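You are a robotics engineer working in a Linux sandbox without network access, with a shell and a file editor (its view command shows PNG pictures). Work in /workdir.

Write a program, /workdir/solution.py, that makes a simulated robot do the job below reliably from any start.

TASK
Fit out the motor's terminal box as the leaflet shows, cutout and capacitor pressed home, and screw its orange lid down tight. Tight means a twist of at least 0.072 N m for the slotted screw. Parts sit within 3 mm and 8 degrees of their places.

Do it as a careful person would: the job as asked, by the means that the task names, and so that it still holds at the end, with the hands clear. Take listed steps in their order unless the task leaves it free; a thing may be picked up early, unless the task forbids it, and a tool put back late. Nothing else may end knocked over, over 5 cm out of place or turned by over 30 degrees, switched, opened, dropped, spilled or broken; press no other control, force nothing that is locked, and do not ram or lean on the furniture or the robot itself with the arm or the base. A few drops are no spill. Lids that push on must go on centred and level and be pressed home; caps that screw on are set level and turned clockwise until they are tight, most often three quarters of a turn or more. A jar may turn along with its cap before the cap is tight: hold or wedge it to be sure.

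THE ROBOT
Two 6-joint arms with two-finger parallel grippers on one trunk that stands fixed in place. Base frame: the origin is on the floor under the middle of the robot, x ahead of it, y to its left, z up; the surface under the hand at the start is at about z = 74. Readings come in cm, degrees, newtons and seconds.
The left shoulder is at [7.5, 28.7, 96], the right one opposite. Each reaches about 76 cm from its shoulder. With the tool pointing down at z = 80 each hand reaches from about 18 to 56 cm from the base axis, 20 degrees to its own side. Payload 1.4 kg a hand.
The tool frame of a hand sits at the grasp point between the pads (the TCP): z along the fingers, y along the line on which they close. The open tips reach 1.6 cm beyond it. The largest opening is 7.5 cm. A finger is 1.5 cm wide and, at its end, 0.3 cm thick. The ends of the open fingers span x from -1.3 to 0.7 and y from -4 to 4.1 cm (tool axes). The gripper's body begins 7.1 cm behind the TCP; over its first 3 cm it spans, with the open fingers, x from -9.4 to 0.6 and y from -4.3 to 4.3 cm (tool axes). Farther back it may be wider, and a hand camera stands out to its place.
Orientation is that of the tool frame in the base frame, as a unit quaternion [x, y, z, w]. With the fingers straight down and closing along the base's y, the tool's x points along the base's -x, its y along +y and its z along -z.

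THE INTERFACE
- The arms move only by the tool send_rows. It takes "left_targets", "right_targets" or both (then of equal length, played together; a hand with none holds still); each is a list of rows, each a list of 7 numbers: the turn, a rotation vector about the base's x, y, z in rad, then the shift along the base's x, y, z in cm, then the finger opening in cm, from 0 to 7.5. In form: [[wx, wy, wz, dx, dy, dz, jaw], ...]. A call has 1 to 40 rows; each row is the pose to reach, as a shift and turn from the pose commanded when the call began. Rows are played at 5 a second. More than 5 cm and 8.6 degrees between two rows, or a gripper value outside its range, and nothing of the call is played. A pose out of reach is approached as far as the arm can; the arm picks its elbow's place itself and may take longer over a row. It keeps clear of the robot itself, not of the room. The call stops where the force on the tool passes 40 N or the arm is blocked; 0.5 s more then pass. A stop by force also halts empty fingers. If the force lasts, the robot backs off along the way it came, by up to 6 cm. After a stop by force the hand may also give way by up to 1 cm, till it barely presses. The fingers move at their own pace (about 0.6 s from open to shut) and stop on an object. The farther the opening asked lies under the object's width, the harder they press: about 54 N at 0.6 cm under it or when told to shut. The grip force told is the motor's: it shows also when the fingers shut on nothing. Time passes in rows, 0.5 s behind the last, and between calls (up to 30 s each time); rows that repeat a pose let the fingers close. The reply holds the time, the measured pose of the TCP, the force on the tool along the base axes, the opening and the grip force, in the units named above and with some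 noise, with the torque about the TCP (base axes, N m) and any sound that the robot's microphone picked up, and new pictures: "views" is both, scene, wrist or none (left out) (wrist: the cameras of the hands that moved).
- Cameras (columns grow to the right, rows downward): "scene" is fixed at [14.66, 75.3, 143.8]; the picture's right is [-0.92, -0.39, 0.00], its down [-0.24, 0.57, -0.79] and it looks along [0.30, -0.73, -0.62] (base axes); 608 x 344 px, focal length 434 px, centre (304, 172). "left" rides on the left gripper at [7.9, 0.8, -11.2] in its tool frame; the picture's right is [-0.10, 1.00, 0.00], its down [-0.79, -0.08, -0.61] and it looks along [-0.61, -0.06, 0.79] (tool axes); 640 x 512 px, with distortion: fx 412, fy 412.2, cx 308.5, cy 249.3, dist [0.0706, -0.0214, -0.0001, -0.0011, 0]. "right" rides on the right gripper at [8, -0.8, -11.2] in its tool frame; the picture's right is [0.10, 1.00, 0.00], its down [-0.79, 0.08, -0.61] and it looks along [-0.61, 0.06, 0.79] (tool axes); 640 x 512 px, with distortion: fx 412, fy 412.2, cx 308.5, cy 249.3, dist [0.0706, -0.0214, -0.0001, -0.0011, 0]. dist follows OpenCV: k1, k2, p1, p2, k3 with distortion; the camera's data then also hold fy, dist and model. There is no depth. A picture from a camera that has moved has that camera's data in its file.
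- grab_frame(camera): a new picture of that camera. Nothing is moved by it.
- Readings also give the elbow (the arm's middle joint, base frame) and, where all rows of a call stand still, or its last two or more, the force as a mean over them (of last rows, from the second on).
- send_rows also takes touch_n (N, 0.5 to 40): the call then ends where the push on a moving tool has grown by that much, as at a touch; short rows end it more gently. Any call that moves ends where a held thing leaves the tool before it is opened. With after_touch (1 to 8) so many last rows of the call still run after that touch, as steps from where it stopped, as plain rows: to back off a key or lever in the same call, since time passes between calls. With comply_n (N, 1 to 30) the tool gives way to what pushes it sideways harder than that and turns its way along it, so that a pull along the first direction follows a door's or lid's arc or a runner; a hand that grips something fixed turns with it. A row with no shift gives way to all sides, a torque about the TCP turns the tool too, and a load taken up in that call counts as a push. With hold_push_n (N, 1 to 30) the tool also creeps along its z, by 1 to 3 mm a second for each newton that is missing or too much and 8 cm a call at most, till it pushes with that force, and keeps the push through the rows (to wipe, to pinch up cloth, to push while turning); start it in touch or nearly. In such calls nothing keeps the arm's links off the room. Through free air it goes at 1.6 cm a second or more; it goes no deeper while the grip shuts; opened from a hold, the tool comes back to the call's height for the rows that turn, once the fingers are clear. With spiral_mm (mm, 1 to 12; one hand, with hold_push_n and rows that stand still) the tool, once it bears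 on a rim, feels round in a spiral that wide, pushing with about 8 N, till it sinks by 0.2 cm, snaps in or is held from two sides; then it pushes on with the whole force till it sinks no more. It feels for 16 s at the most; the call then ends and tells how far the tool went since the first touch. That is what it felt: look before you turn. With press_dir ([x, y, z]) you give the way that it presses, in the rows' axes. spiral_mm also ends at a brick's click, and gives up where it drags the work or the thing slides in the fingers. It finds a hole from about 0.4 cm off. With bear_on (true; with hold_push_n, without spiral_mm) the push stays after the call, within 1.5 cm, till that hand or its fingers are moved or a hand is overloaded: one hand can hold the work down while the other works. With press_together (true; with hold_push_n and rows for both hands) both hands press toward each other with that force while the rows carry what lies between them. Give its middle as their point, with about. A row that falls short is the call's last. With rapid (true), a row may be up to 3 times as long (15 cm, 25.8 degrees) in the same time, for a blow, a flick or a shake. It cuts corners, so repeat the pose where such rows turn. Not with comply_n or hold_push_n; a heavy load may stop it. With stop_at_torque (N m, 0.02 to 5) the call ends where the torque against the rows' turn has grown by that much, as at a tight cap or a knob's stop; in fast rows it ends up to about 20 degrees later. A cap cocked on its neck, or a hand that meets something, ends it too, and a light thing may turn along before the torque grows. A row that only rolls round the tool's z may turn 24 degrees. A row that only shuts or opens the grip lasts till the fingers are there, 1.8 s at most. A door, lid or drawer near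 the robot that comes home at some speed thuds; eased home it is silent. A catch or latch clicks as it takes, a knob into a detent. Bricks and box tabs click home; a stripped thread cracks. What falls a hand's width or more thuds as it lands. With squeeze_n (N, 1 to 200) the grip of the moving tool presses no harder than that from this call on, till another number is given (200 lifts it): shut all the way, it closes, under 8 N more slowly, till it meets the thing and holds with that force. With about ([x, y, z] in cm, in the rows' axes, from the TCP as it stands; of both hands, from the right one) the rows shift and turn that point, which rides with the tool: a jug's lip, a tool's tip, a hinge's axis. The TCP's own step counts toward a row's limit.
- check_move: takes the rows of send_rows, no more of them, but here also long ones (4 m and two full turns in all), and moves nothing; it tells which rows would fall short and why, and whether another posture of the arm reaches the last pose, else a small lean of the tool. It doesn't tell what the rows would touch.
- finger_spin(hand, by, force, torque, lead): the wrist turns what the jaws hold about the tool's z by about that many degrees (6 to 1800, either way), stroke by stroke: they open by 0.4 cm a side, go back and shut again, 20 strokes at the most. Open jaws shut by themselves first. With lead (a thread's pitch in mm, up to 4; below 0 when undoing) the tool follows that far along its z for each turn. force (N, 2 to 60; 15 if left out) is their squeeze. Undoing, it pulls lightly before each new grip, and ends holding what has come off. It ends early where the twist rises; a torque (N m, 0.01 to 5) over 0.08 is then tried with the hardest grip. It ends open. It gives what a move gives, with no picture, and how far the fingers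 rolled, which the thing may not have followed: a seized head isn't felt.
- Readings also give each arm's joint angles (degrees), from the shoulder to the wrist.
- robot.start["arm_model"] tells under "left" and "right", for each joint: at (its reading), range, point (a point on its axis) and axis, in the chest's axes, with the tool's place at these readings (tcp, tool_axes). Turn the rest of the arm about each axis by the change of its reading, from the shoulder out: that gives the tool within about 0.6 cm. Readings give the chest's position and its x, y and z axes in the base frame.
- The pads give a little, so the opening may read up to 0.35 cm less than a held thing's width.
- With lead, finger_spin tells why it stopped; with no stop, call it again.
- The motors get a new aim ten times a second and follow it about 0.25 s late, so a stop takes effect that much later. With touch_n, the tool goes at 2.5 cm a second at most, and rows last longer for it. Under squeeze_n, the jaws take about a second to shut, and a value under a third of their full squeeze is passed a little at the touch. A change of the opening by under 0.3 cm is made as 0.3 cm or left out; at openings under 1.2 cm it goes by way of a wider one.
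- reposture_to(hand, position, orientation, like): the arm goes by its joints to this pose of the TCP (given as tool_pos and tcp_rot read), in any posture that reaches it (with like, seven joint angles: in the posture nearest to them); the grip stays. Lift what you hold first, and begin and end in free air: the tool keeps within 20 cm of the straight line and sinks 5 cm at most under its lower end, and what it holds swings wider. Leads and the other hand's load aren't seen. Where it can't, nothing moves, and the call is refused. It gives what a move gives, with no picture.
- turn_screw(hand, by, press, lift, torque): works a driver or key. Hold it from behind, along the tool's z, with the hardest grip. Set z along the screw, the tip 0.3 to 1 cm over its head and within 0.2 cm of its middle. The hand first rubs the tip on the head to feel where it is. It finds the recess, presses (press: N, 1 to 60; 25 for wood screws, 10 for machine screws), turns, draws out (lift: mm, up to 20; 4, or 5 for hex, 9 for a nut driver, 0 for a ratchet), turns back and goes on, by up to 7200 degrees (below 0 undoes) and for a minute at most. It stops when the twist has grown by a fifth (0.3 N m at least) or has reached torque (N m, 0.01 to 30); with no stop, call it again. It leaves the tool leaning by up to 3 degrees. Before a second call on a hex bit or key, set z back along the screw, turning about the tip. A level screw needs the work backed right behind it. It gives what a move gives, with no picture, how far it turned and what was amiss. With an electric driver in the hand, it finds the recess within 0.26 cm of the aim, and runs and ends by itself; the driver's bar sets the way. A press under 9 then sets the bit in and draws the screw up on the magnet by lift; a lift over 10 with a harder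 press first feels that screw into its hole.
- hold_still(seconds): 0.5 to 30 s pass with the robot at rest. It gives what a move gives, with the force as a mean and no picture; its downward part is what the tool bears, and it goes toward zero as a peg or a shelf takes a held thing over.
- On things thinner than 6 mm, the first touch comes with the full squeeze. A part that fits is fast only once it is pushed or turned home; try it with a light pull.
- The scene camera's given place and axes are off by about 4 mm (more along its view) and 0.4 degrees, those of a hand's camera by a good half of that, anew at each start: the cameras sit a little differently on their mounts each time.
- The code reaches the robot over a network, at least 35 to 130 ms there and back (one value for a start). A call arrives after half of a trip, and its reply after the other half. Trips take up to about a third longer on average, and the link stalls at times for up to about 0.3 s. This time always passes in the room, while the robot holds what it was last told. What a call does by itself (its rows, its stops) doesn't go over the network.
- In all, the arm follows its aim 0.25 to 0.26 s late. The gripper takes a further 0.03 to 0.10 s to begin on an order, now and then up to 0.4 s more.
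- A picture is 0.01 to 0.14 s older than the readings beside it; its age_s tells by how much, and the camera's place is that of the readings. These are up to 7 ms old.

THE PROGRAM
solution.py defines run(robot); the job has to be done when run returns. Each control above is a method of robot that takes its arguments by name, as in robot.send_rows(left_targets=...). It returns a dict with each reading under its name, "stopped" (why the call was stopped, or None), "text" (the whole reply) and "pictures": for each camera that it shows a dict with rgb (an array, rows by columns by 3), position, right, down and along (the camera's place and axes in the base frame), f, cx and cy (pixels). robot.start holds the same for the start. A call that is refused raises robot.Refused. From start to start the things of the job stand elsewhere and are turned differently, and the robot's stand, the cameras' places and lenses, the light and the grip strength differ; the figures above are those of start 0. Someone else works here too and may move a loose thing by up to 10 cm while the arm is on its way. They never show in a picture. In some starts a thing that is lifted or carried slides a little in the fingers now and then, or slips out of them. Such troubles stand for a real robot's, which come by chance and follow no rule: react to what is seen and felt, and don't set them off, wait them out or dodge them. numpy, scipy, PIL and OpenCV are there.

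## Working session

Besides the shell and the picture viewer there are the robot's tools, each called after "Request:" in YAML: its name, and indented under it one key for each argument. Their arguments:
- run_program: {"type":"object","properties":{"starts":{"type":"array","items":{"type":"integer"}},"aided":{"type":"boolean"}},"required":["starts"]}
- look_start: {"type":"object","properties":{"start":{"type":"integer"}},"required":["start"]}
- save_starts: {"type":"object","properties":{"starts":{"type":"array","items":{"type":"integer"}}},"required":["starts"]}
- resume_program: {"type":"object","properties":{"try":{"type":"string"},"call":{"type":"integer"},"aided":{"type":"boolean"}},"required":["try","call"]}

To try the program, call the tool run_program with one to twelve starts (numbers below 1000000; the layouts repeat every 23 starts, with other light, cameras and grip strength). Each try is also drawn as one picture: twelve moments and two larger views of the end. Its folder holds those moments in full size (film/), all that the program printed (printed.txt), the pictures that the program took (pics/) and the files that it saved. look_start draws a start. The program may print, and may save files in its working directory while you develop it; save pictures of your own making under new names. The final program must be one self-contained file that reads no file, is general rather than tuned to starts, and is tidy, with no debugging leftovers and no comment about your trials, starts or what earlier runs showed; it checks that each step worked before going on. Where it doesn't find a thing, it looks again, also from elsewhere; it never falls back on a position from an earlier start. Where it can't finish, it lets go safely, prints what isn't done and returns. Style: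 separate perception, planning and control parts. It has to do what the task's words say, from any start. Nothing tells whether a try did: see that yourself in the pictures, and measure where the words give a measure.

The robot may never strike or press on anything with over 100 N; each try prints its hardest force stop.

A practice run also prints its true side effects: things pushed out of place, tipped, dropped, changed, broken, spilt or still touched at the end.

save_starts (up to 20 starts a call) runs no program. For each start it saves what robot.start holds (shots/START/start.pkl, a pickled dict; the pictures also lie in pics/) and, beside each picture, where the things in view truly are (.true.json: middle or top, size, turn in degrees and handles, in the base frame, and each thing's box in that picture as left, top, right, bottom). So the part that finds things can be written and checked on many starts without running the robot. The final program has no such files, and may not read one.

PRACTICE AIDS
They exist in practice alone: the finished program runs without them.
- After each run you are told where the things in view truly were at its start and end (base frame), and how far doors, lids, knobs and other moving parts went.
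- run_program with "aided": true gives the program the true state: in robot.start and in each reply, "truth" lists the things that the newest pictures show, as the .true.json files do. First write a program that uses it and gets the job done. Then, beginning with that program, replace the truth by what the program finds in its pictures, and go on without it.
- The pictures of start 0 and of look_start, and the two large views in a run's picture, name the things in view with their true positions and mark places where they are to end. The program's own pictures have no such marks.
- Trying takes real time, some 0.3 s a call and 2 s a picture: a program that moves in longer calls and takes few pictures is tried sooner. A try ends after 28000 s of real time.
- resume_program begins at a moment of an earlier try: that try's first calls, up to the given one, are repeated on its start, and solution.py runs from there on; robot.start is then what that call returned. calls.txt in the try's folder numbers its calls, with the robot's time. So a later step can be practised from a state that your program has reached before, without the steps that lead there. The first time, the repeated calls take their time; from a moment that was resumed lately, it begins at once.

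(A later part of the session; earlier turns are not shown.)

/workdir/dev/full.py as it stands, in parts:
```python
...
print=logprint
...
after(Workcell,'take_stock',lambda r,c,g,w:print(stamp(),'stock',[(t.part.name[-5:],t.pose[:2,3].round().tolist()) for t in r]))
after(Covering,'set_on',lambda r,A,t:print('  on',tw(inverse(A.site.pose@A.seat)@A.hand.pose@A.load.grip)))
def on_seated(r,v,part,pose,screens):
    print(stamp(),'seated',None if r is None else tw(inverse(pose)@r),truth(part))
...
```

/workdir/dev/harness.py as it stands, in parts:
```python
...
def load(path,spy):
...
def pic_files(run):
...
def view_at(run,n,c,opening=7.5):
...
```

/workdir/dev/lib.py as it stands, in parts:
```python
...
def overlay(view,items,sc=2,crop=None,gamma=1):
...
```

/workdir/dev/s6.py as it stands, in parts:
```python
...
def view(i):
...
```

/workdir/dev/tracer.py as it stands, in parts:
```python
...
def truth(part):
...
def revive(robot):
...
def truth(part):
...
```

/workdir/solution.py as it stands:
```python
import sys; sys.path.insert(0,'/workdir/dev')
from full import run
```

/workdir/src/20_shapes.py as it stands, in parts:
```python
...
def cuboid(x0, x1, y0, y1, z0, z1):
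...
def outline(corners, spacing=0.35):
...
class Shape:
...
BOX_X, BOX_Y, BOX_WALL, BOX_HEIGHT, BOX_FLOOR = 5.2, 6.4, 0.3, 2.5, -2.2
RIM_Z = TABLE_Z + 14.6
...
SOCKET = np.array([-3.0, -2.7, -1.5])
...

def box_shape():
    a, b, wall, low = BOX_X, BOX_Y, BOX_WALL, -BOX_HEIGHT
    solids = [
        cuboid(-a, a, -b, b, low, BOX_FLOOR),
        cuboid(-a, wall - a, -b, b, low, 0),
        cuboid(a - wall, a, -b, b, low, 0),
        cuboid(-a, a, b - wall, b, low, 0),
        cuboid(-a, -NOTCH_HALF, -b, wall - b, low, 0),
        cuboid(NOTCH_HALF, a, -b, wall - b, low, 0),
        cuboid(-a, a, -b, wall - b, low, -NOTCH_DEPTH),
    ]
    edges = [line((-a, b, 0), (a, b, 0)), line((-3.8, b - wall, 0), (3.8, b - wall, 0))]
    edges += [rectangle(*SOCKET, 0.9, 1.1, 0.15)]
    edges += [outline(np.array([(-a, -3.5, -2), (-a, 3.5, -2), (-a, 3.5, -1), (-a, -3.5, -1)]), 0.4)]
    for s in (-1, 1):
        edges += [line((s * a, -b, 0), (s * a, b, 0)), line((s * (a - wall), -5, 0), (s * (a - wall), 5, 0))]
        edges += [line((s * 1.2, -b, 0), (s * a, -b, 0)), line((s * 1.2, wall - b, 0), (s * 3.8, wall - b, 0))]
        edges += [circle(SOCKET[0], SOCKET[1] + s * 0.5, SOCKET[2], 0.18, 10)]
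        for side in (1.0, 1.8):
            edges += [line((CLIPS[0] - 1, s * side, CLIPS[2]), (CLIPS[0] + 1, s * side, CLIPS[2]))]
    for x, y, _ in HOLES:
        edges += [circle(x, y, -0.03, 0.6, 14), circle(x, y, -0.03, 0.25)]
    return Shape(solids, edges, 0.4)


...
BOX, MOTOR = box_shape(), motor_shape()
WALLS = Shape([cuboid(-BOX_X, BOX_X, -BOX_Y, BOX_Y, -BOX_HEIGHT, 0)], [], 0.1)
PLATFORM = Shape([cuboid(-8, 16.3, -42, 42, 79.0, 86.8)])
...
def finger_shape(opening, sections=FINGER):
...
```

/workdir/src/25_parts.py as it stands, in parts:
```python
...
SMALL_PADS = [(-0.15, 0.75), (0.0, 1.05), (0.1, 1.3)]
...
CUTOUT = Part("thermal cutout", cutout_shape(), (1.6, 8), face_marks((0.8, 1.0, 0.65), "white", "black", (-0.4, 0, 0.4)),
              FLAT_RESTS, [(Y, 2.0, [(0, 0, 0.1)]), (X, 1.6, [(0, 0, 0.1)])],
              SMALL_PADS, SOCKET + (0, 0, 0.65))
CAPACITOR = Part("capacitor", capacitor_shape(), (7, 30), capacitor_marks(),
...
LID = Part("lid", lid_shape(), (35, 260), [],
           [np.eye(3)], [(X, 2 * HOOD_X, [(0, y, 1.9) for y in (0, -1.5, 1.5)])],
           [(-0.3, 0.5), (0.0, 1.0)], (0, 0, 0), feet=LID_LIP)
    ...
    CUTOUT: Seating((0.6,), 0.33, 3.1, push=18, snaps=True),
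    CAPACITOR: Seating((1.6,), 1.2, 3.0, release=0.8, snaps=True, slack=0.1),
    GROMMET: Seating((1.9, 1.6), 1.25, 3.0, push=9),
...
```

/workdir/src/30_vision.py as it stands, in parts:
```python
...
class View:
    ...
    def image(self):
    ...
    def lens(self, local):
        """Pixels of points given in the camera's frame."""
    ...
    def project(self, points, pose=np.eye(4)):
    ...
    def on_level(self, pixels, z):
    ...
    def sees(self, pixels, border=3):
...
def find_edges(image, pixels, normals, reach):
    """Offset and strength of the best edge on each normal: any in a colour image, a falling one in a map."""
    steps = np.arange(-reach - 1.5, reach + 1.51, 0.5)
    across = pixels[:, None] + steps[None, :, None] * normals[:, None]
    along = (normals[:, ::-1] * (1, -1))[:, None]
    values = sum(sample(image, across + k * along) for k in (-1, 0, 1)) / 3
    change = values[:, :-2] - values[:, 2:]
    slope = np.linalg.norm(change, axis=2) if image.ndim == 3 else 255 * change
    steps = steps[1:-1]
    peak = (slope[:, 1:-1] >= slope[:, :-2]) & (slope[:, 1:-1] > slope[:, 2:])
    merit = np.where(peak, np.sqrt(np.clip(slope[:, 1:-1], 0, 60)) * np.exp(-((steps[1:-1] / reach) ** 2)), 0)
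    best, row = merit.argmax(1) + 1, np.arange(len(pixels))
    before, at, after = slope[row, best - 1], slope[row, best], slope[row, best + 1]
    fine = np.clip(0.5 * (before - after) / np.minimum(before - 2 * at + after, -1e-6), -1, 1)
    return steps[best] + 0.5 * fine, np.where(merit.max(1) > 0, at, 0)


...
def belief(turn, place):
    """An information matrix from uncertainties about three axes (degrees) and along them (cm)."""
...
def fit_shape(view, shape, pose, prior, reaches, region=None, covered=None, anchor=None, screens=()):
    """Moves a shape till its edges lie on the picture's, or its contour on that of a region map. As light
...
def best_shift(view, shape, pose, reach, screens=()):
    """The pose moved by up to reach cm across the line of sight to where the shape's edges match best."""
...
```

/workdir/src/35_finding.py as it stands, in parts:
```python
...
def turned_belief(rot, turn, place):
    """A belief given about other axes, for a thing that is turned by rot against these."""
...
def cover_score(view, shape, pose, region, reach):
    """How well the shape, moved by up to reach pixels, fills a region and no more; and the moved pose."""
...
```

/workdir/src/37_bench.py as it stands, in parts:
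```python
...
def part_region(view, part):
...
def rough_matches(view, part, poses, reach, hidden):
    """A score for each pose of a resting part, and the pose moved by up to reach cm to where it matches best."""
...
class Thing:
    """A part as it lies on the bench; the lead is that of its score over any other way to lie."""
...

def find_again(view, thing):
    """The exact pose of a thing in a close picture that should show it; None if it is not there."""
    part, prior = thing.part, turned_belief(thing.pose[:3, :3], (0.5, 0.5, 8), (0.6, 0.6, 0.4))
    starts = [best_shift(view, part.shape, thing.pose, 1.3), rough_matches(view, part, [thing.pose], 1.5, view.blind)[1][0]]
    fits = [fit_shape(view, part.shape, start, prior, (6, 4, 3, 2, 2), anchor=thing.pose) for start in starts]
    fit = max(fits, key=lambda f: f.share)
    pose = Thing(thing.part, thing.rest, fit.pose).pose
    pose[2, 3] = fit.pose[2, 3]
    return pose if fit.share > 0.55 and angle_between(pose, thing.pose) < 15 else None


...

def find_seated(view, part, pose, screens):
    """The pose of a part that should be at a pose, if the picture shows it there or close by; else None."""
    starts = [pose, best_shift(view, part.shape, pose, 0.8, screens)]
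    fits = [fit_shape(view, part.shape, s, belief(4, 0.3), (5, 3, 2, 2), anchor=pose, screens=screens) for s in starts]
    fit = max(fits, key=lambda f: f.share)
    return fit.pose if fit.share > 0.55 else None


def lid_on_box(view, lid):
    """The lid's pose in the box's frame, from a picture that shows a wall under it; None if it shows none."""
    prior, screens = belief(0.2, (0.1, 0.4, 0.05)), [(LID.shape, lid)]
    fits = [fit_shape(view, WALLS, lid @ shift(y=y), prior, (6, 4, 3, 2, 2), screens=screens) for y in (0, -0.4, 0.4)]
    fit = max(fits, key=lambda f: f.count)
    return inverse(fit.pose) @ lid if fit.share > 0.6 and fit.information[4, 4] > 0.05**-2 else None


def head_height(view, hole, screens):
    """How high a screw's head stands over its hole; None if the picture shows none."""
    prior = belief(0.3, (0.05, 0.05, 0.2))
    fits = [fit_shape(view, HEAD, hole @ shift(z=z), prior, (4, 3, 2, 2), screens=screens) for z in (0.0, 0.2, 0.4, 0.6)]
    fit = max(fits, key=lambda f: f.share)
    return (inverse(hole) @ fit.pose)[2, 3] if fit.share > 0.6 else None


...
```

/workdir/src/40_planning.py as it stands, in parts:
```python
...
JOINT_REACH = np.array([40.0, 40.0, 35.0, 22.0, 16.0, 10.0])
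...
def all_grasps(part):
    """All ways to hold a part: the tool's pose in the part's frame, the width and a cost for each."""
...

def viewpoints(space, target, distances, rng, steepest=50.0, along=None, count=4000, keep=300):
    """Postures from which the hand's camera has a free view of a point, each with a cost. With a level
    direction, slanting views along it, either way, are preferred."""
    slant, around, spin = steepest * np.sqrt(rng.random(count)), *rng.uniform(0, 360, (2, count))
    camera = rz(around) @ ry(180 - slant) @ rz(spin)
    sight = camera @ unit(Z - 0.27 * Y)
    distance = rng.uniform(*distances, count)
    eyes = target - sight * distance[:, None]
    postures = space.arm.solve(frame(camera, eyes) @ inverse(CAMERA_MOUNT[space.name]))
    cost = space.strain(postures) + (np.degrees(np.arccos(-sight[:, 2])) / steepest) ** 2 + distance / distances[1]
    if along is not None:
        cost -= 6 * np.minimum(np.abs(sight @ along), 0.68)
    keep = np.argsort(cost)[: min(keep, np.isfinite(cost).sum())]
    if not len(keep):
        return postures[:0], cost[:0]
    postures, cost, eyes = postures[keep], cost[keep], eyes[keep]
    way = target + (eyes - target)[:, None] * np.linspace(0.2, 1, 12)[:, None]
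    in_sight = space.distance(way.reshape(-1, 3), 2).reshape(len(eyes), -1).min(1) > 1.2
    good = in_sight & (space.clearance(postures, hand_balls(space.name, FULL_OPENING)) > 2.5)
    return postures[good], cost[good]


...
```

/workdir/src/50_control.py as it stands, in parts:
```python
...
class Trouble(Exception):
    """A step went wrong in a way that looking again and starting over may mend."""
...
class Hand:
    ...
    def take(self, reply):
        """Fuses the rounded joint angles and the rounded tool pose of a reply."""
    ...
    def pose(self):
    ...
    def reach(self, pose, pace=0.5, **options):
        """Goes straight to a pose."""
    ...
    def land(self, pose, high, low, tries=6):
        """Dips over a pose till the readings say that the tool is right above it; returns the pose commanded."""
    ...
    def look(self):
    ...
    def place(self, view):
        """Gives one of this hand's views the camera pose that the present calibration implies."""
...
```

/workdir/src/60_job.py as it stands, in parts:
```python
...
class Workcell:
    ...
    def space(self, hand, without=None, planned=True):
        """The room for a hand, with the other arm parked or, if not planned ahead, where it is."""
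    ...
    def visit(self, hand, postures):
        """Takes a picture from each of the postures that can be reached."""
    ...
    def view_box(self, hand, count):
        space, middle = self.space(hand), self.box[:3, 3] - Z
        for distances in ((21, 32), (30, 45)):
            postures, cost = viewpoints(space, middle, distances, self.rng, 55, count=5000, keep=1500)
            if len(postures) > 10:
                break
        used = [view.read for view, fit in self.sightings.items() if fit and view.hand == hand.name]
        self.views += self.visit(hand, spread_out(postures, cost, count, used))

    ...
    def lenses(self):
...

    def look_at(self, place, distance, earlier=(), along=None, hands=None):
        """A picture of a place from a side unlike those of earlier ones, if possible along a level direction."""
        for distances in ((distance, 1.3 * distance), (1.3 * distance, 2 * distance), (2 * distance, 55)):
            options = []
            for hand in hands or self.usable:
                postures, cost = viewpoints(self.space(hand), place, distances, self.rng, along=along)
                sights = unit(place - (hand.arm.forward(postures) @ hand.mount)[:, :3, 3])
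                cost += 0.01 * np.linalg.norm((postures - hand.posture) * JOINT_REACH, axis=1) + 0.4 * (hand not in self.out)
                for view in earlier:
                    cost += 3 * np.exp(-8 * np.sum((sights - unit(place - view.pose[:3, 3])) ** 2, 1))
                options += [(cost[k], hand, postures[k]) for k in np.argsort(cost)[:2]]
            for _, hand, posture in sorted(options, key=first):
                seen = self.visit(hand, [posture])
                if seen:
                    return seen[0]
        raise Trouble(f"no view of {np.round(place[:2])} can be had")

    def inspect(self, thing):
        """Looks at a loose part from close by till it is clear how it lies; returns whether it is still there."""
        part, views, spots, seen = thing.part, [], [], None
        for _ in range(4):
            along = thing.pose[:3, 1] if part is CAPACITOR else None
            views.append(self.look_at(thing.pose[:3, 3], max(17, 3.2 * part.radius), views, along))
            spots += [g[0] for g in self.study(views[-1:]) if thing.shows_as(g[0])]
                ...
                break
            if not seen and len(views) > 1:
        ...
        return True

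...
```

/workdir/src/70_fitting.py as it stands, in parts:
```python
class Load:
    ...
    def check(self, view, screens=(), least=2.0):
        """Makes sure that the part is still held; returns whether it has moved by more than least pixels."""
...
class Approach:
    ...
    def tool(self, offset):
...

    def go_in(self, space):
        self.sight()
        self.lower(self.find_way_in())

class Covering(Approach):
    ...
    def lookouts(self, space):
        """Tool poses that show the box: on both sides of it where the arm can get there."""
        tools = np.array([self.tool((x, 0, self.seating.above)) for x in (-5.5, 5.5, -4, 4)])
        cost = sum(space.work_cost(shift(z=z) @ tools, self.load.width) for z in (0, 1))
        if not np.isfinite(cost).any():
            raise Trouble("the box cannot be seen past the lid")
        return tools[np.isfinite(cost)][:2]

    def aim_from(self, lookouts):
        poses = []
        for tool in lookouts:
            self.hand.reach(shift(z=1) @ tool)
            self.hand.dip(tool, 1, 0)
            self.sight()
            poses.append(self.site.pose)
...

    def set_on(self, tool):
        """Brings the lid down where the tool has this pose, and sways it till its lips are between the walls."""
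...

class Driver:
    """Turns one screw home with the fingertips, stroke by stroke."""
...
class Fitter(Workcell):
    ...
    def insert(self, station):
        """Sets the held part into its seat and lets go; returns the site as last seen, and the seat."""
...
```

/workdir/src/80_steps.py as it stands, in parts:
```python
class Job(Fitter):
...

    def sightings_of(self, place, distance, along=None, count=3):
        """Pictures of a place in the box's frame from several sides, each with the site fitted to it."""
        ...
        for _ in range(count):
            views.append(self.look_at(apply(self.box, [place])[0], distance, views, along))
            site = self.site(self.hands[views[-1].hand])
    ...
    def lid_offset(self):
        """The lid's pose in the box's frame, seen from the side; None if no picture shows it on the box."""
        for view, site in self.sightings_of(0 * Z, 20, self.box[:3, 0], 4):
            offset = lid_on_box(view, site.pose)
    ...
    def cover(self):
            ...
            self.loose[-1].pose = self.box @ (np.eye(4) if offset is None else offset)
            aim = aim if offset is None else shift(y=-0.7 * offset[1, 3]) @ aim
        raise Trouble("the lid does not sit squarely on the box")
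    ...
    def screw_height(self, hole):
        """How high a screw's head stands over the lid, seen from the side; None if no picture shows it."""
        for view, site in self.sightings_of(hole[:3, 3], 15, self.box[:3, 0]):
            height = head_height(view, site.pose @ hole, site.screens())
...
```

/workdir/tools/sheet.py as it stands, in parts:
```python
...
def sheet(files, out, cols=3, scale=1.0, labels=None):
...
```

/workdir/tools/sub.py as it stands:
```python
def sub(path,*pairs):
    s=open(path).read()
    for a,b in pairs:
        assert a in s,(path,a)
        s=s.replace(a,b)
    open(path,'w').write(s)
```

View /workdir/tmp/a.png

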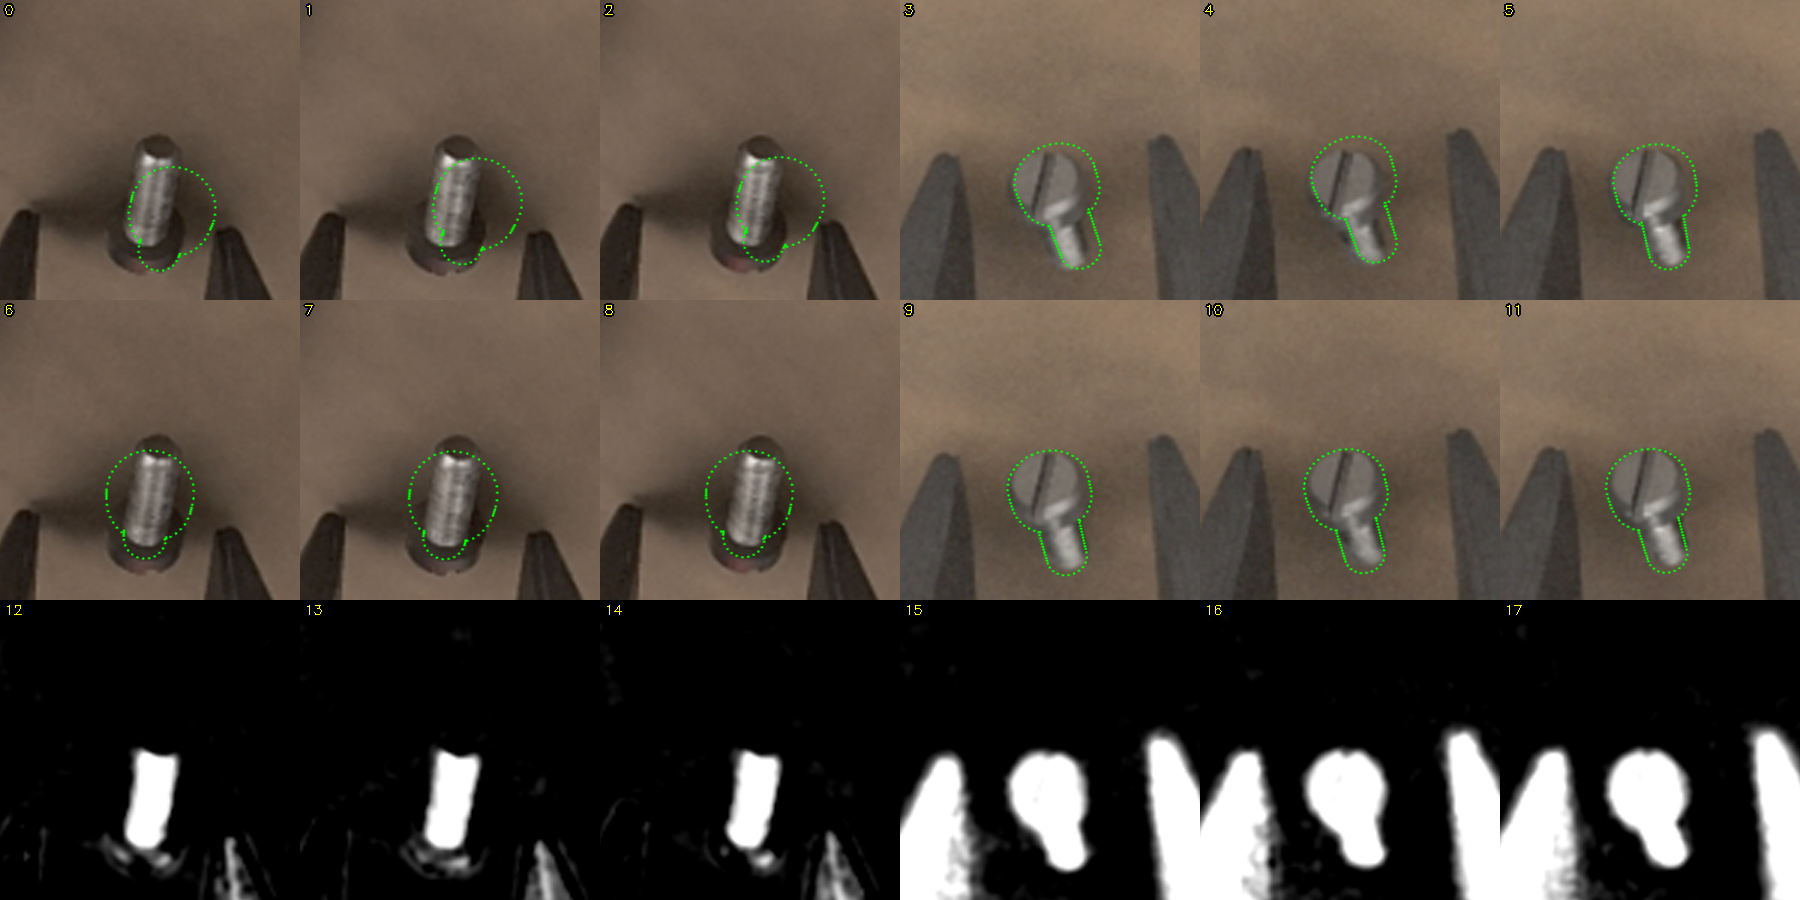

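```bash
cd /workdir; python - <<'E'
import sys; sys.path.insert(0,'tools')
from sub import sub
s=open('src/37_bench.py').read()
i=s.index("def find_again(view, thing):"); j=s.index("def find_seated(")
s=s[:i]+'''def refit_resting(view, part, pose, prior, reach):
    """The best of several fits of a part near a pose on the bench, by its edges or by its colour; None if none
    matches. Bare metal may show only one of the two."""
    vote = np.where(view.blind, 0, 2 * part_region(view, part) - 1).astype(np.float32)
    shifted = best_shift(view, part.shape, pose, reach)
    shifted[:3, 3] = view.on_level(view.project(shifted[None, :3, 3]), pose[2, 3])[0]
    covering = rough_matches(view, part, [pose], reach, view.blind)[1][0]
    fits = [fit_shape(view, part.shape, start, prior, (5, 3, 2, 2), anchor=pose) for start in (pose, shifted, covering)]
    if part is SCREW:
        fits.append(fit_shape(view, part.shape, covering, prior, (4, 3, 2), part_region(view, part), anchor=pose))
    scores = [fit.share + (part is SCREW) * (cover_score(view, part.shape, fit.pose, vote, 0)[0] - 0.3) for fit in fits]
    return fits[int(np.argmax(scores))].pose if max(scores) > 0.55 else None


def find_again(view, thing):
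    """The exact pose of a thing in a close picture that should show it; None if it is not there."""
    prior = turned_belief(thing.pose[:3, :3], (0.5, 0.5, 8), (0.6, 0.6, 0.4))
    seen = refit_resting(view, thing.part, thing.pose, prior, 1.4)
    if seen is None or angle_between(seen, thing.pose) > 15:
        return None
    return frame(Thing(thing.part, thing.rest, seen).pose[:3, :3], seen[:3, 3])


def find_at_fingertips(view, thing):
    """The pose of a thing on the bench in a picture taken with the fingertips resting on that; or None."""
    level = apply(view.tool, finger_shape(view.opening).points)[:, 2].min()
    height = thing.part.rests[thing.rest][2, 3] + level - TABLE_Z
    start = frame(thing.pose[:3, :3], view.on_level(view.project(thing.pose[None, :3, 3]), height)[0])
    return refit_resting(view, thing.part, start, turned_belief(start[:3, :3], (0.3, 0.3, 4), (0.4, 0.4, 0.005)), 0.7)


'''+s[j:]
open('src/37_bench.py','w').write(s)
sub('src/30_vision.py',("""    slope = np.linalg.norm(change, axis=2) if image.ndim == 3 else 255 * change
""","""    if image.ndim == 3:
        slope = np.linalg.norm(change, axis=2) * np.sqrt(90 / np.clip(values.mean((1, 2)), 35, 90))[:, None]
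    else:
        slope = 255 * change
"""))
E
cd dev; cat > t1.py <<'E'
from harness import *
from sheet import sheet
run='060_start10'; c=load(f'/workdir/runs/{run}/s5.ck',None); ims=[]
cs=lib.cover_score
for n,flip in ((270,1),(280,1),(290,1),(299,1),(308,1),(330,1),(389,0),(400,0),(416,0),(349,2),(351,2),(500,2)):
    n=min(k for k in pic_files(run) if k>=n)
    v=view_at(run,n,c,2.12); pos=apply(v.tool,[(0.6,0.1,0.9)])[0]; yaw=heading(v.tool[:3,1])-90
    for y in {0:[yaw+180],1:[yaw],2:[yaw]}[flip]:
        th=Thing(SCREW,0,frame(rz(y),pos)); p=find_at_fingertips(v,th)
        print(n,None if p is None else apply(inverse(v.tool),[p[:3,3]]))
        ims.append(overlay(v,[(SCREW.shape,th.pose if p is None else p)],3,(*v.project(th.pose[None,:3,3])[0]-(0,15),100,100),.65))
sheet(ims,'../tmp/a.png',6)
E
python t1.py
```

```text
270 None
280 None
290 None
299 None
308 None
330 [[ 0.29 -0.02  1.13]]
389 [[ 0.05 -0.07  1.17]]
400 [[-0.02 -0.11  1.19]]
416 [[-0.02 -0.16  1.2 ]]
349 None
351 None
503 None
```

View /workdir/tmp/a.png

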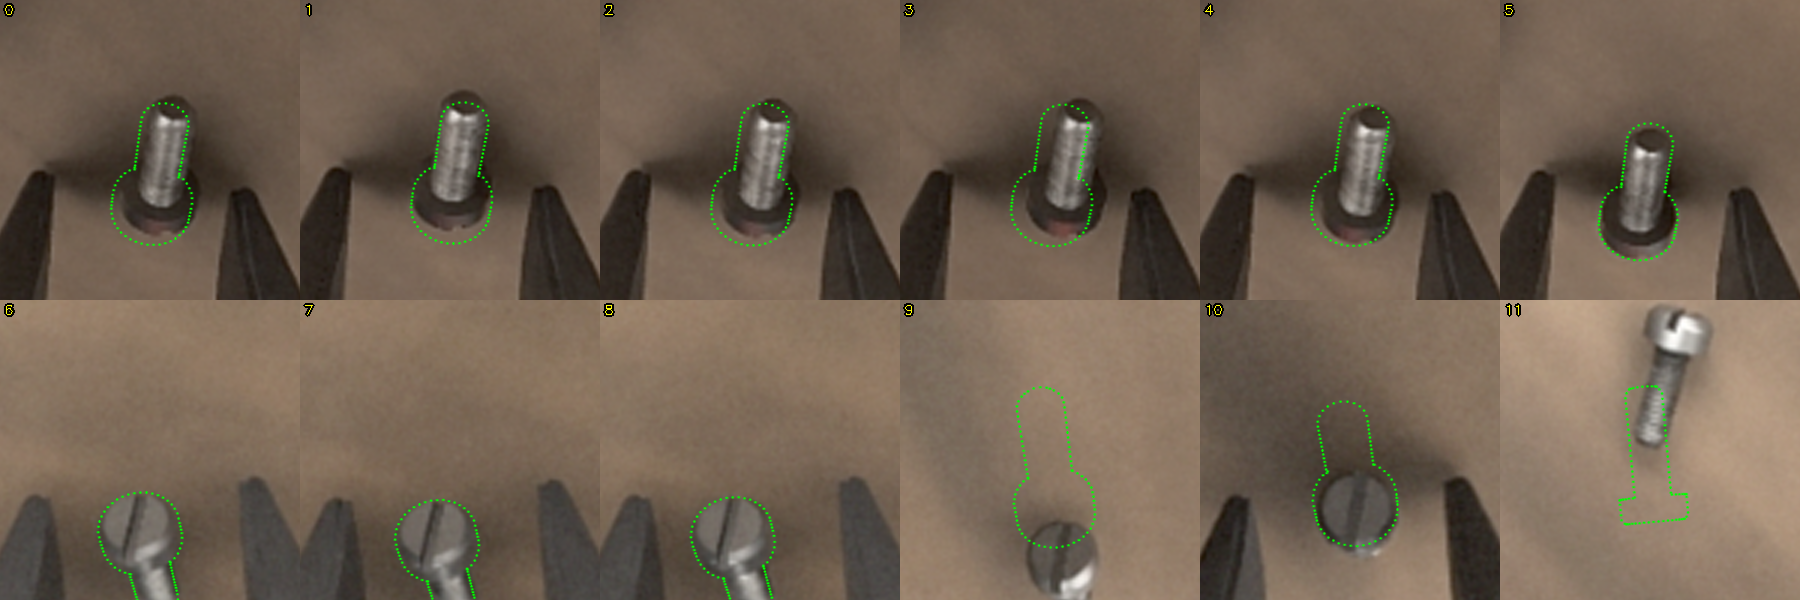

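```bash
cd /workdir/dev; cat > t2.py <<'E'
from harness import *
from sheet import sheet
run='060_start10'; c=load(f'/workdir/runs/{run}/s5.ck',None); ims=[]
for n,flip in ((270,1),(280,1),(299,1),(330,1),(389,0),(351,0)):
    v=view_at(run,n,c,2.12); pos=apply(v.tool,[(0.6,0.1,0.9)])[0]; yaw=heading(v.tool[:3,1])-90
    th=Thing(SCREW,0,frame(rz(yaw+180*(1-flip)),pos)); part=SCREW; view=v; reach=.7
    level = apply(view.tool, finger_shape(view.opening).points)[:, 2].min()
    pose = frame(th.pose[:3, :3], view.on_level(view.project(pos[None]), part.rests[0][2, 3] + level - TABLE_Z)[0]); prior=turned_belief(pose[:3, :3], (0.3, 0.3, 4), (0.4, 0.4, 0.005))
    vote = np.where(view.blind, 0, 2 * part_region(view, part) - 1).astype(np.float32)
    shifted = best_shift(view, part.shape, pose, reach)
    shifted[:3, 3] = view.on_level(view.project(shifted[None, :3, 3]), pose[2, 3])[0]
    covering = rough_matches(view, part, [pose], reach, view.blind)[1][0]
    fits = [fit_shape(view, part.shape, start, prior, (5, 3, 2, 2), anchor=pose) for start in (pose, shifted, covering)]
    fits.append(fit_shape(view, part.shape, covering, prior, (4, 3, 2), part_region(view, part), anchor=pose))
    print(n,[(round(f.share,2),round(float(cover_score(view, part.shape, f.pose, vote, 0)[0]),2),round(apply(inverse(v.tool),[f.pose[:3,3]])[0,0],2)) for f in fits])
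    crop=(*v.project(pos[None])[0]-(0,5),100,100)
    ims+=[overlay(v,[(SCREW.shape,f.pose)],2,crop,.65) for f in fits]
    w=copy.copy(v); w.rgb=np.repeat((vote*127+127).astype(np.uint8)[...,None],3,2); ims.append(overlay(w,[],2,crop))
sheet(ims,'../tmp/a.png',10)
E
python t2.py | sed 's/np.float64//g'
```

```text
270 [((0.27), 0.18, (0.55)), ((0.5), 0.3, (0.89)), ((0.5), 0.3, (0.89)), ((0.38), 0.28, (1.05))]
280 [((0.38), 0.28, (0.48)), ((0.51), 0.3, (0.93)), ((0.51), 0.3, (0.93)), ((0.42), 0.29, (1.1))]
299 [((0.34), 0.18, (0.7)), ((0.56), 0.25, (0.87)), ((0.48), 0.27, (0.86)), ((0.32), 0.26, (1.04))]
330 [((0.44), 0.19, (0.61)), ((0.63), 0.29, (0.29)), ((0.26), 0.24, (0.97)), ((0.25), 0.23, (0.92))]
389 [((0.35), 0.22, (0.49)), ((0.43), 0.7, (0.09)), ((0.46), 0.7, (0.06)), ((0.71), 0.8, (0.05))]
351 [((0.8), 0.57, (0.54)), ((0.8), 0.57, (0.54)), ((0.84), 0.57, (0.53)), ((0.43), 0.63, (0.37))]
```

View /workdir/tmp/a.png

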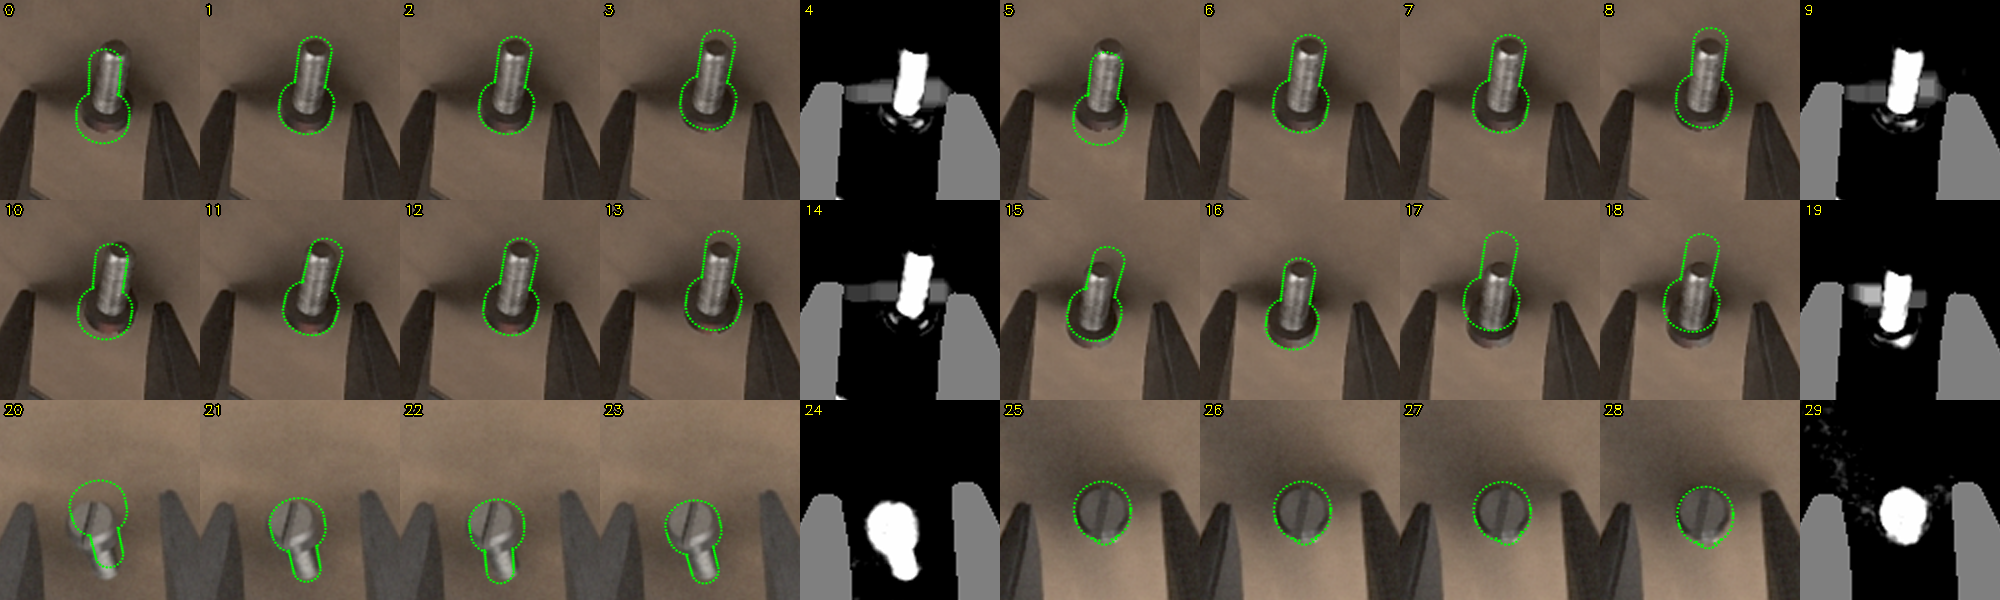

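```bash
cd /workdir; python - <<'E'
import sys; sys.path.insert(0,'tools')
from sub import sub
sub('src/37_bench.py',("vote, 0)[0] - 0.3)","vote, 0)[0] - 0.1)"))
E
cd dev; cat > t2.py <<'E'
from harness import *
from sheet import sheet
def tw(P): t=twist(P); return np.r_[np.degrees(t[:3]),t[3:]]
ims=[]
for run,ck,ns,g0,ln in (('060_start10','s4',(237,242,245,250),(0.94,-.03,2.07),-35),('060_start1','s4',(328,333,336,341),(.8,-.01,2.32),-25)):
  c=load(f'/workdir/runs/{run}/{ck}.ck',None); G=all_grasps(LID); grip=None
  for n in ns:
    n=min(k for k in pic_files(run) if k>=n)
    v=view_at(run,n,c,5.66)
    if grip is None:
        R=v.tool[:3,:3].T@rz(heading(v.tool[:3,1])); grip=frame(R,g0)
    out=[]
    along_sight = ry(heading((grip - inverse(v.tool) @ v.pose)[[2, 0], 3]))
    for pivot,depth in ((.5,.15),(3,.4),(8,.6)):
        prior = turned_belief(along_sight.T @ grip[:3, :3], (0.5, pivot, 0.5), (0.3, 0.04, depth))
        f=fit_shape(v,LID.shape,v.tool@grip,prior,(10,7,4,3,2,2)); g=inverse(v.tool)@f.pose
        out.append(f"{f.share:.2f}/{f.count} {tw(g@inverse(grip))[1]:.1f} {g[[0,2],3]}")
    print(n,*out,'sd',np.sqrt(np.diag(np.linalg.inv(f.information)))*([57]*3+[1]*3))
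    ims.append(overlay(v,[(LID.shape,f.pose)],1)[:380])
sheet(ims[:3]+ims[4:5],'../tmp/a.png',2)
E
python t2.py | sed 's/np.float64//g'
```

```text
237 0.93/152 1.8 [0.94 2.06] 0.93/153 1.9 [0.94 2.07] 0.93/152 1.9 [0.94 2.07] sd [0.08 0.09 0.07 0.   0.01 0.01]
242 0.45/72 -0.4 [0.91 2.11] 0.56/89 -1.3 [0.79 2.3 ] 0.57/90 -1.4 [0.79 2.3 ] sd [0.11 0.18 0.13 0.01 0.02 0.02]
245 0.53/84 -0.5 [0.9  2.13] 0.56/89 -1.0 [0.89 2.18] 0.57/90 -1.0 [0.89 2.18] sd [0.11 0.16 0.13 0.01 0.02 0.02]
250 0.46/73 -0.7 [0.91 2.14] 0.62/96 -2.4 [0.75 2.39] 0.59/91 -2.5 [0.74 2.39] sd [0.14 0.2  0.12 0.01 0.02 0.02]
328 0.79/119 1.5 [0.8  2.31] 0.78/119 1.6 [0.81 2.3 ] 0.78/119 1.6 [0.81 2.31] sd [0.11 0.13 0.08 0.01 0.01 0.01]
333 0.90/136 1.2 [0.79 2.31] 0.90/136 1.3 [0.79 2.32] 0.90/136 1.3 [0.8  2.32] sd [0.09 0.13 0.08 0.   0.01 0.01]
336 0.92/139 1.2 [0.79 2.31] 0.92/139 1.3 [0.8  2.31] 0.92/139 1.3 [0.8  2.31] sd [0.09 0.13 0.08 0.   0.01 0.01]
341 0.91/137 1.2 [0.8  2.31] 0.92/139 1.3 [0.8  2.31] 0.92/139 1.3 [0.8  2.31] sd [0.09 0.13 0.07 0.   0.01 0.01]
```

View /workdir/tmp/a.png

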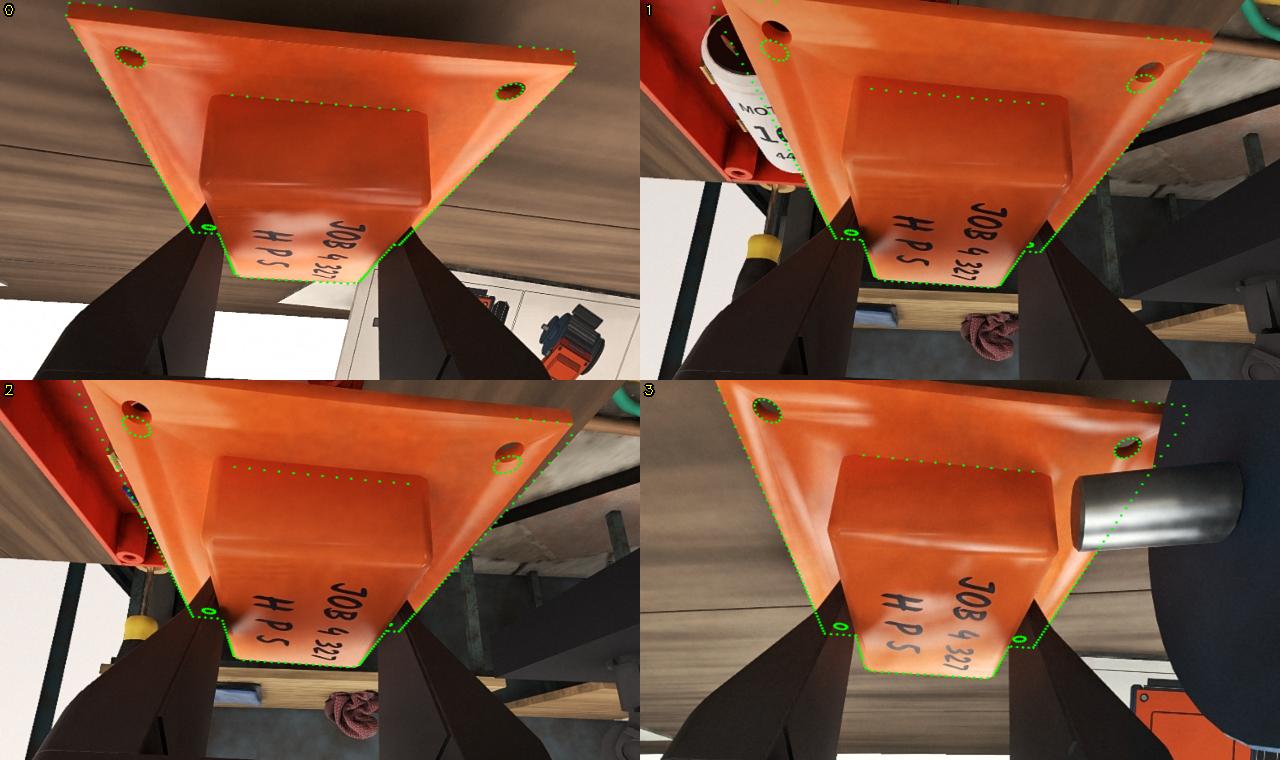

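```bash
cd /workdir/dev; cat > t2.py <<'E'
from harness import *
run='060_start10'; c=load(f'/workdir/runs/{run}/s4.ck',None); L=pickle.load(open(f'/workdir/runs/{run}/spy.pkl','rb')); h=c.hands['right']
print(c.box[:3,3])
for n,k,kw,q,tag in L:
    if 240<=n<=257:
        if k=='send_rows':
            h.take(q); print(n,len(kw['right_targets']),apply(inverse(c.box),[h.pose[:3,3]])[0],np.degrees(log_rot(c.box[:3,:3].T@h.pose[:3,:3]@DOWN.T)),q['right_force'],q['right_opening'],np.degrees(h.read).round())
        else: print(n,k)
v=view_at(run,250,c,5.66)
E
python t2.py
```

```text
[50.44  0.01 88.6 ]
240 5 [-5.62 -0.49  5.58] [ 28.55 -26.05  86.35] [6.6, 1.7, -0.3] 5.66 [30. 39. 64. 60. 33. 52.]
241 12 [-5.57 -0.56  4.86] [ 28.1  -26.01  86.39] [2.2, 0.7, 0.1] 5.66 [30. 38. 65. 59. 33. 52.]
242 grab_frame
243 2 [-4.17 -0.49  6.12] [ 27.98 -26.4   86.61] [-3.8, -1.1, -1.7] 5.66 [29. 42. 56. 64. 33. 53.]
244 12 [-4.09 -0.64  4.76] [ 28.53 -25.96  86.27] [1.3, 0.1, -0.8] 5.66 [29. 42. 59. 62. 33. 53.]
245 grab_frame
246 7 [-0.41  0.01  5.25] [ 24.93 -24.2   87.56] [1.1, 0.4, 0.8] 5.66 [29. 63. 18. 83. 30. 55.]
247 11 [ 0.06 -0.01  2.66] [ 24.7  -23.3   87.55] [2.1, 1.0, -0.3] 5.66 [28. 61. 28. 76. 30. 55.]
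248 11 [0.17 0.12 3.22] [ 24.66 -24.33  87.53] [1.6, 1.2, -0.9] 5.66 [28. 61. 28. 76. 30. 55.]
249 11 [0.11 0.11 3.27] [ 24.58 -24.54  87.74] [1.9, 0.8, -0.5] 5.66 [28. 60. 30. 75. 30. 55.]
250 grab_frame
251 16 [0.12 0.24 2.87] [ 24.23 -25.56  88.  ] [1.3, 0.7, 1.0] 5.66 [29. 57. 36. 70. 30. 55.]
252 1 [0.28 0.27 2.83] [ 24.26 -25.66  87.96] [0.4, -0.4, 0.9] 5.66 [29. 57. 35. 70. 30. 55.]
253 1 [0.13 0.37 2.87] [ 24.12 -26.45  88.03] [5.7, 1.7, 3.0] 5.66 [29. 55. 39. 68. 30. 55.]
254 1 [0.16 0.28 2.8 ] [ 24.25 -25.83  87.96] [-3.1, -2.3, -0.4] 5.66 [29. 56. 37. 69. 30. 55.]
255 1 [0.18 0.41 2.84] [ 24.69 -25.87  88.11] [-2.2, 0.4, -1.0] 6.95 [29. 57. 36. 70. 30. 55.]
256 4 [-0.05  0.38  5.77] [ 24.64 -26.05  88.17] [-3.0, -1.6, -0.1] 6.95 [29. 63. 19. 82. 30. 55.]
257 2 [-0.02  0.35  5.82] [ 24.62 -26.15  88.13] [-0.5, 0.2, -0.3] 6.95 [29. 63. 18. 82. 30. 55.]
```

```bash
cd /workdir; python - <<'E'
import sys; sys.path.insert(0,'tools')
from sub import sub
sub('src/40_planning.py',
('steepest=50.0, along=None, count=4000, keep=300):\n    """Postures from which the hand\'s camera has a free view of a point, each with a cost. With a level\n    direction, slanting views along it, either way, are preferred."""',
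 'steepest, judge=None, count=5000, keep=300):\n    """Postures from which the hand\'s camera has a free view of a point, each with a cost; judge may add to\n    the costs of the camera\'s poses."""'),
("    if along is not None:\n        cost -= 6 * np.minimum(np.abs(sight @ along), 0.68)\n","    cost += judge(frame(camera, eyes)) if judge else 0\n"))
s=open('src/60_job.py').read()
i=s.index("    def look_at("); j=s.index("    def inspect(")
s=s[:i]+'''    def look_at(self, place, distance, earlier=(), along=None, steepest=50.0, show=None):
        """A picture of a place from a side unlike those of earlier ones. If possible it is taken along a level
        direction, either way, and shows some given points past the fingers."""

        def judge(lens, cameras):
            sights = unit(place - cameras[:, :3, 3])
            cost = sum(3 * np.exp(-8 * np.sum((sights - unit(place - view.pose[:3, 3])) ** 2, 1)) for view in earlier)
            if along is not None:
                cost -= 8 * np.minimum(np.abs(sights @ along), 0.9 * np.sin(np.radians(steepest)))
            if show is not None:
                cost += 8 * np.mean(~lens.sees(lens.lens(apply(inverse(cameras), show)), 10), 1)
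            return cost

        for distances in ((distance, 1.3 * distance), (1.3 * distance, 2 * distance), (2 * distance, 55)):
            options = []
            for hand in self.usable:
                own = functools.partial(judge, self.lenses()[hand.name])
                postures, cost = viewpoints(self.space(hand), place, distances, self.rng, steepest, own)
                cost += 0.01 * np.linalg.norm((postures - hand.posture) * JOINT_REACH, axis=1) + 0.4 * (hand not in self.out)
                options += [(cost[k], hand, postures[k]) for k in np.argsort(cost)[:2]]
            for _, hand, posture in sorted(options, key=first):
                seen = self.visit(hand, [posture])
                if seen:
                    return seen[0]
        raise Trouble(f"no view of {np.round(place[:2])} can be had")

'''+s[j:]
s=s.replace("self.rng, 55, count=5000, keep=1500)","self.rng, 55, keep=1500)")
s=s.replace("""        part, views, spots, seen = thing.part, [], [], None
""","""        part, views, spots, seen = thing.part, [], [], None
        if thing.pose[2, 3] > RIM_Z - BOX_HEIGHT:
            return True
""")
open('src/60_job.py','w').write(s)
sub('src/80_steps.py',
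("    def sightings_of(self, place, distance, along=None, count=3):","    def sightings_of(self, place, distance, count=3, **wishes):"),
("distance, views, along))","distance, views, **wishes))"),
("        for view, site in self.sightings_of(0 * Z, 20, self.box[:3, 0], 4):","        show = apply(self.box, WALLS.points)\n        for view, site in self.sightings_of(-Z, 22, along=self.box[:3, 0], steepest=72, show=show):"),
("self.sightings_of(hole[:3, 3], 15, self.box[:3, 0])","self.sightings_of(hole[:3, 3], 15, along=self.box[:3, 1], steepest=65)"),
("aim = aim if offset is None else shift(y=-0.7 * offset[1, 3]) @ aim","aim = aim if offset is None or abs(offset[1, 3]) > 0.25 else shift(y=-0.7 * offset[1, 3]) @ aim"))
s=open('src/70_fitting.py').read()
i=s.index("    def set_on(self, tool):"); j=s.index("class Driver:")
s=s[:i]+'''    def hover(self):
        """The command that brings the lid right over the box, as it lies in the fingers after that."""
        for _ in range(4):
            command = self.hand.land(self.tool(0 * Z), 1.7, 0.9)
            if not self.load.check(self.hand.look()):
                return command
        raise Trouble("the lid keeps sliding in the fingers")

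    def set_on(self, command):
        """Lowers the lid till its lips are between the walls, and a little to one side if they land on these."""
        asides, aim = itertools.cycle((0.1, -0.1, 0.2, -0.2, 0.0)), 0.0
        for count in range(14):
            self.hand.dip(command, 1.5, -0.3)
            x, y, z = self.offset()
            inside = z < self.seating.inside + 0.005 * count
            if inside and abs(y) < self.seating.slack * (1 + count / 6):
                return
            aim = x if inside else next(asides) if abs(x - aim) < 0.06 else aim
            command = shift(*self.site.pose[:3, :3] @ (0.7 * (aim - x), -0.7 * y, 0)) @ command
        raise Trouble("the lid does not go onto the box")

    def go_in(self, space):
        self.aim_from(self.lookouts(space))
        self.set_on(self.hover())


'''+s[j:]
s=s.replace("""        poses = []
        for tool in lookouts:
            self.hand.reach(shift(z=1) @ tool)
            self.hand.dip(tool, 1, 0)
""","""        poses = []
        for offset in lookouts:
            self.hand.reach(self.tool(offset + Z))
            self.hand.dip(self.tool(offset), 1, 0)
""").replace('''        """Tool poses that show the box: on both sides of it where the arm can get there."""
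        tools = np.array([self.tool((x, 0, self.seating.above)) for x in (-5.5, 5.5, -4, 4)])
''','''        """Offsets at which the box is in sight: on both sides of it where the arm can get there."""
        offsets = np.array([(x, 0, self.seating.above) for x in (-5.5, 5.5, -4, 4)])
        tools = np.array([self.tool(offset) for offset in offsets])
''').replace("return tools[np.isfinite(cost)][:2]","return offsets[np.isfinite(cost)][:2]")
s=s.replace("""    def go_in(self, space):
        self.aim_from(self.lookouts(space))""","""    def go_in(self, space):
        self.load.check(self.hand.look())
        self.aim_from(self.lookouts(space))""")
open('src/70_fitting.py','w').write(s)
sub('src/25_parts.py',("3.0, release=0.8, snaps=True, slack=0.1)","3.0, release=0.8, push=0, snaps=True, slack=0.1)"),
("[(Y, 2.0, [(0, 0, 0.1)]), (X, 1.6, [(0, 0, 0.1)])],\n              SMALL_PADS, SOCKET","[(Y, 2.0, [0.1 * Z, -0.2 * Z]), (X, 1.6, [0.1 * Z, -0.2 * Z])],\n              SMALL_PADS, SOCKET"))
sub('src/20_shapes.py',("WALLS = Shape([cuboid(-BOX_X, BOX_X, -BOX_Y, BOX_Y, -BOX_HEIGHT, 0)], [], 0.1)","WALLS = Shape([cuboid(-BOX_X, BOX_X, -BOX_Y, BOX_Y, -BOX_HEIGHT, 0)], [label_edges(0.1)], 0.1)"),
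("    edges += [outline(np.array([(-a, -3.5, -2), (-a, 3.5, -2), (-a, 3.5, -1), (-a, -3.5, -1)]), 0.4)]\n","    edges += [label_edges(0.4)]\n"),
("def box_shape():","def label_edges(spacing):\n    return outline(np.array([(-BOX_X, y, z) for y, z in ((-3.5, -2), (3.5, -2), (3.5, -1), (-3.5, -1))]), spacing)\n\n\ndef box_shape():"))
s=open('src/37_bench.py').read()
i=s.index("def lid_on_box("); j=s.index("def head_height(")
s=s[:i]+'''def lid_on_box(view, guess):
    """The lid's pose in the box's frame, from a picture that shows a wall under it; None if it shows none."""
    lid = fit_shape(view, LID.shape, guess, belief(2, 0.5), (8, 5, 3, 2, 2))
    prior, screens = belief((1.5, 1.5, 0.5), (0.1, 0.4, 0.2)), [(LID.shape, lid.pose)]
    starts = [lid.pose @ shift(0, y, z) for y in (0, -0.4, 0.4) for z in (0, -0.3)]
    box = max((fit_shape(view, WALLS, s, prior, (6, 4, 3, 2, 2), screens=screens) for s in starts), key=lambda f: f.count)
    return inverse(box.pose) @ lid.pose if min(lid.share, box.share) > 0.6 and box.information[4, 4] > 0.03**-2 else None


'''+s[j:]
open('src/37_bench.py','w').write(s)
sub('dev/full.py',("lambda r,A,t:print('  on',tw(inverse(A.site.pose@A.seat)@A.hand.pose@A.load.grip)))","lambda r,A,t:print('  on',tw(inverse(A.site.pose@A.seat)@A.hand.pose@A.load.grip)))\nafter(Covering,'offset',lambda r,A:print('  lid off',r))"))
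E
cat > dev/exp27.py <<'E'
from full import *
def run(robot):
    spy,c=revive(robot)
    show = apply(c.box, WALLS.points)
    for view, site in c.sightings_of(-Z, 22, 5, along=c.box[:3, 0], steepest=72, show=show):
        r=lib.lid_on_box(view,site.pose); say(unit(c.box[:3,3]-view.pose[:3,3])@c.box[:3,:3],None if r is None else tw(r),truth(LID))
E
sed -i 's/from full import run/from exp27 import run/' solution.py
```

```text
(no output)
```

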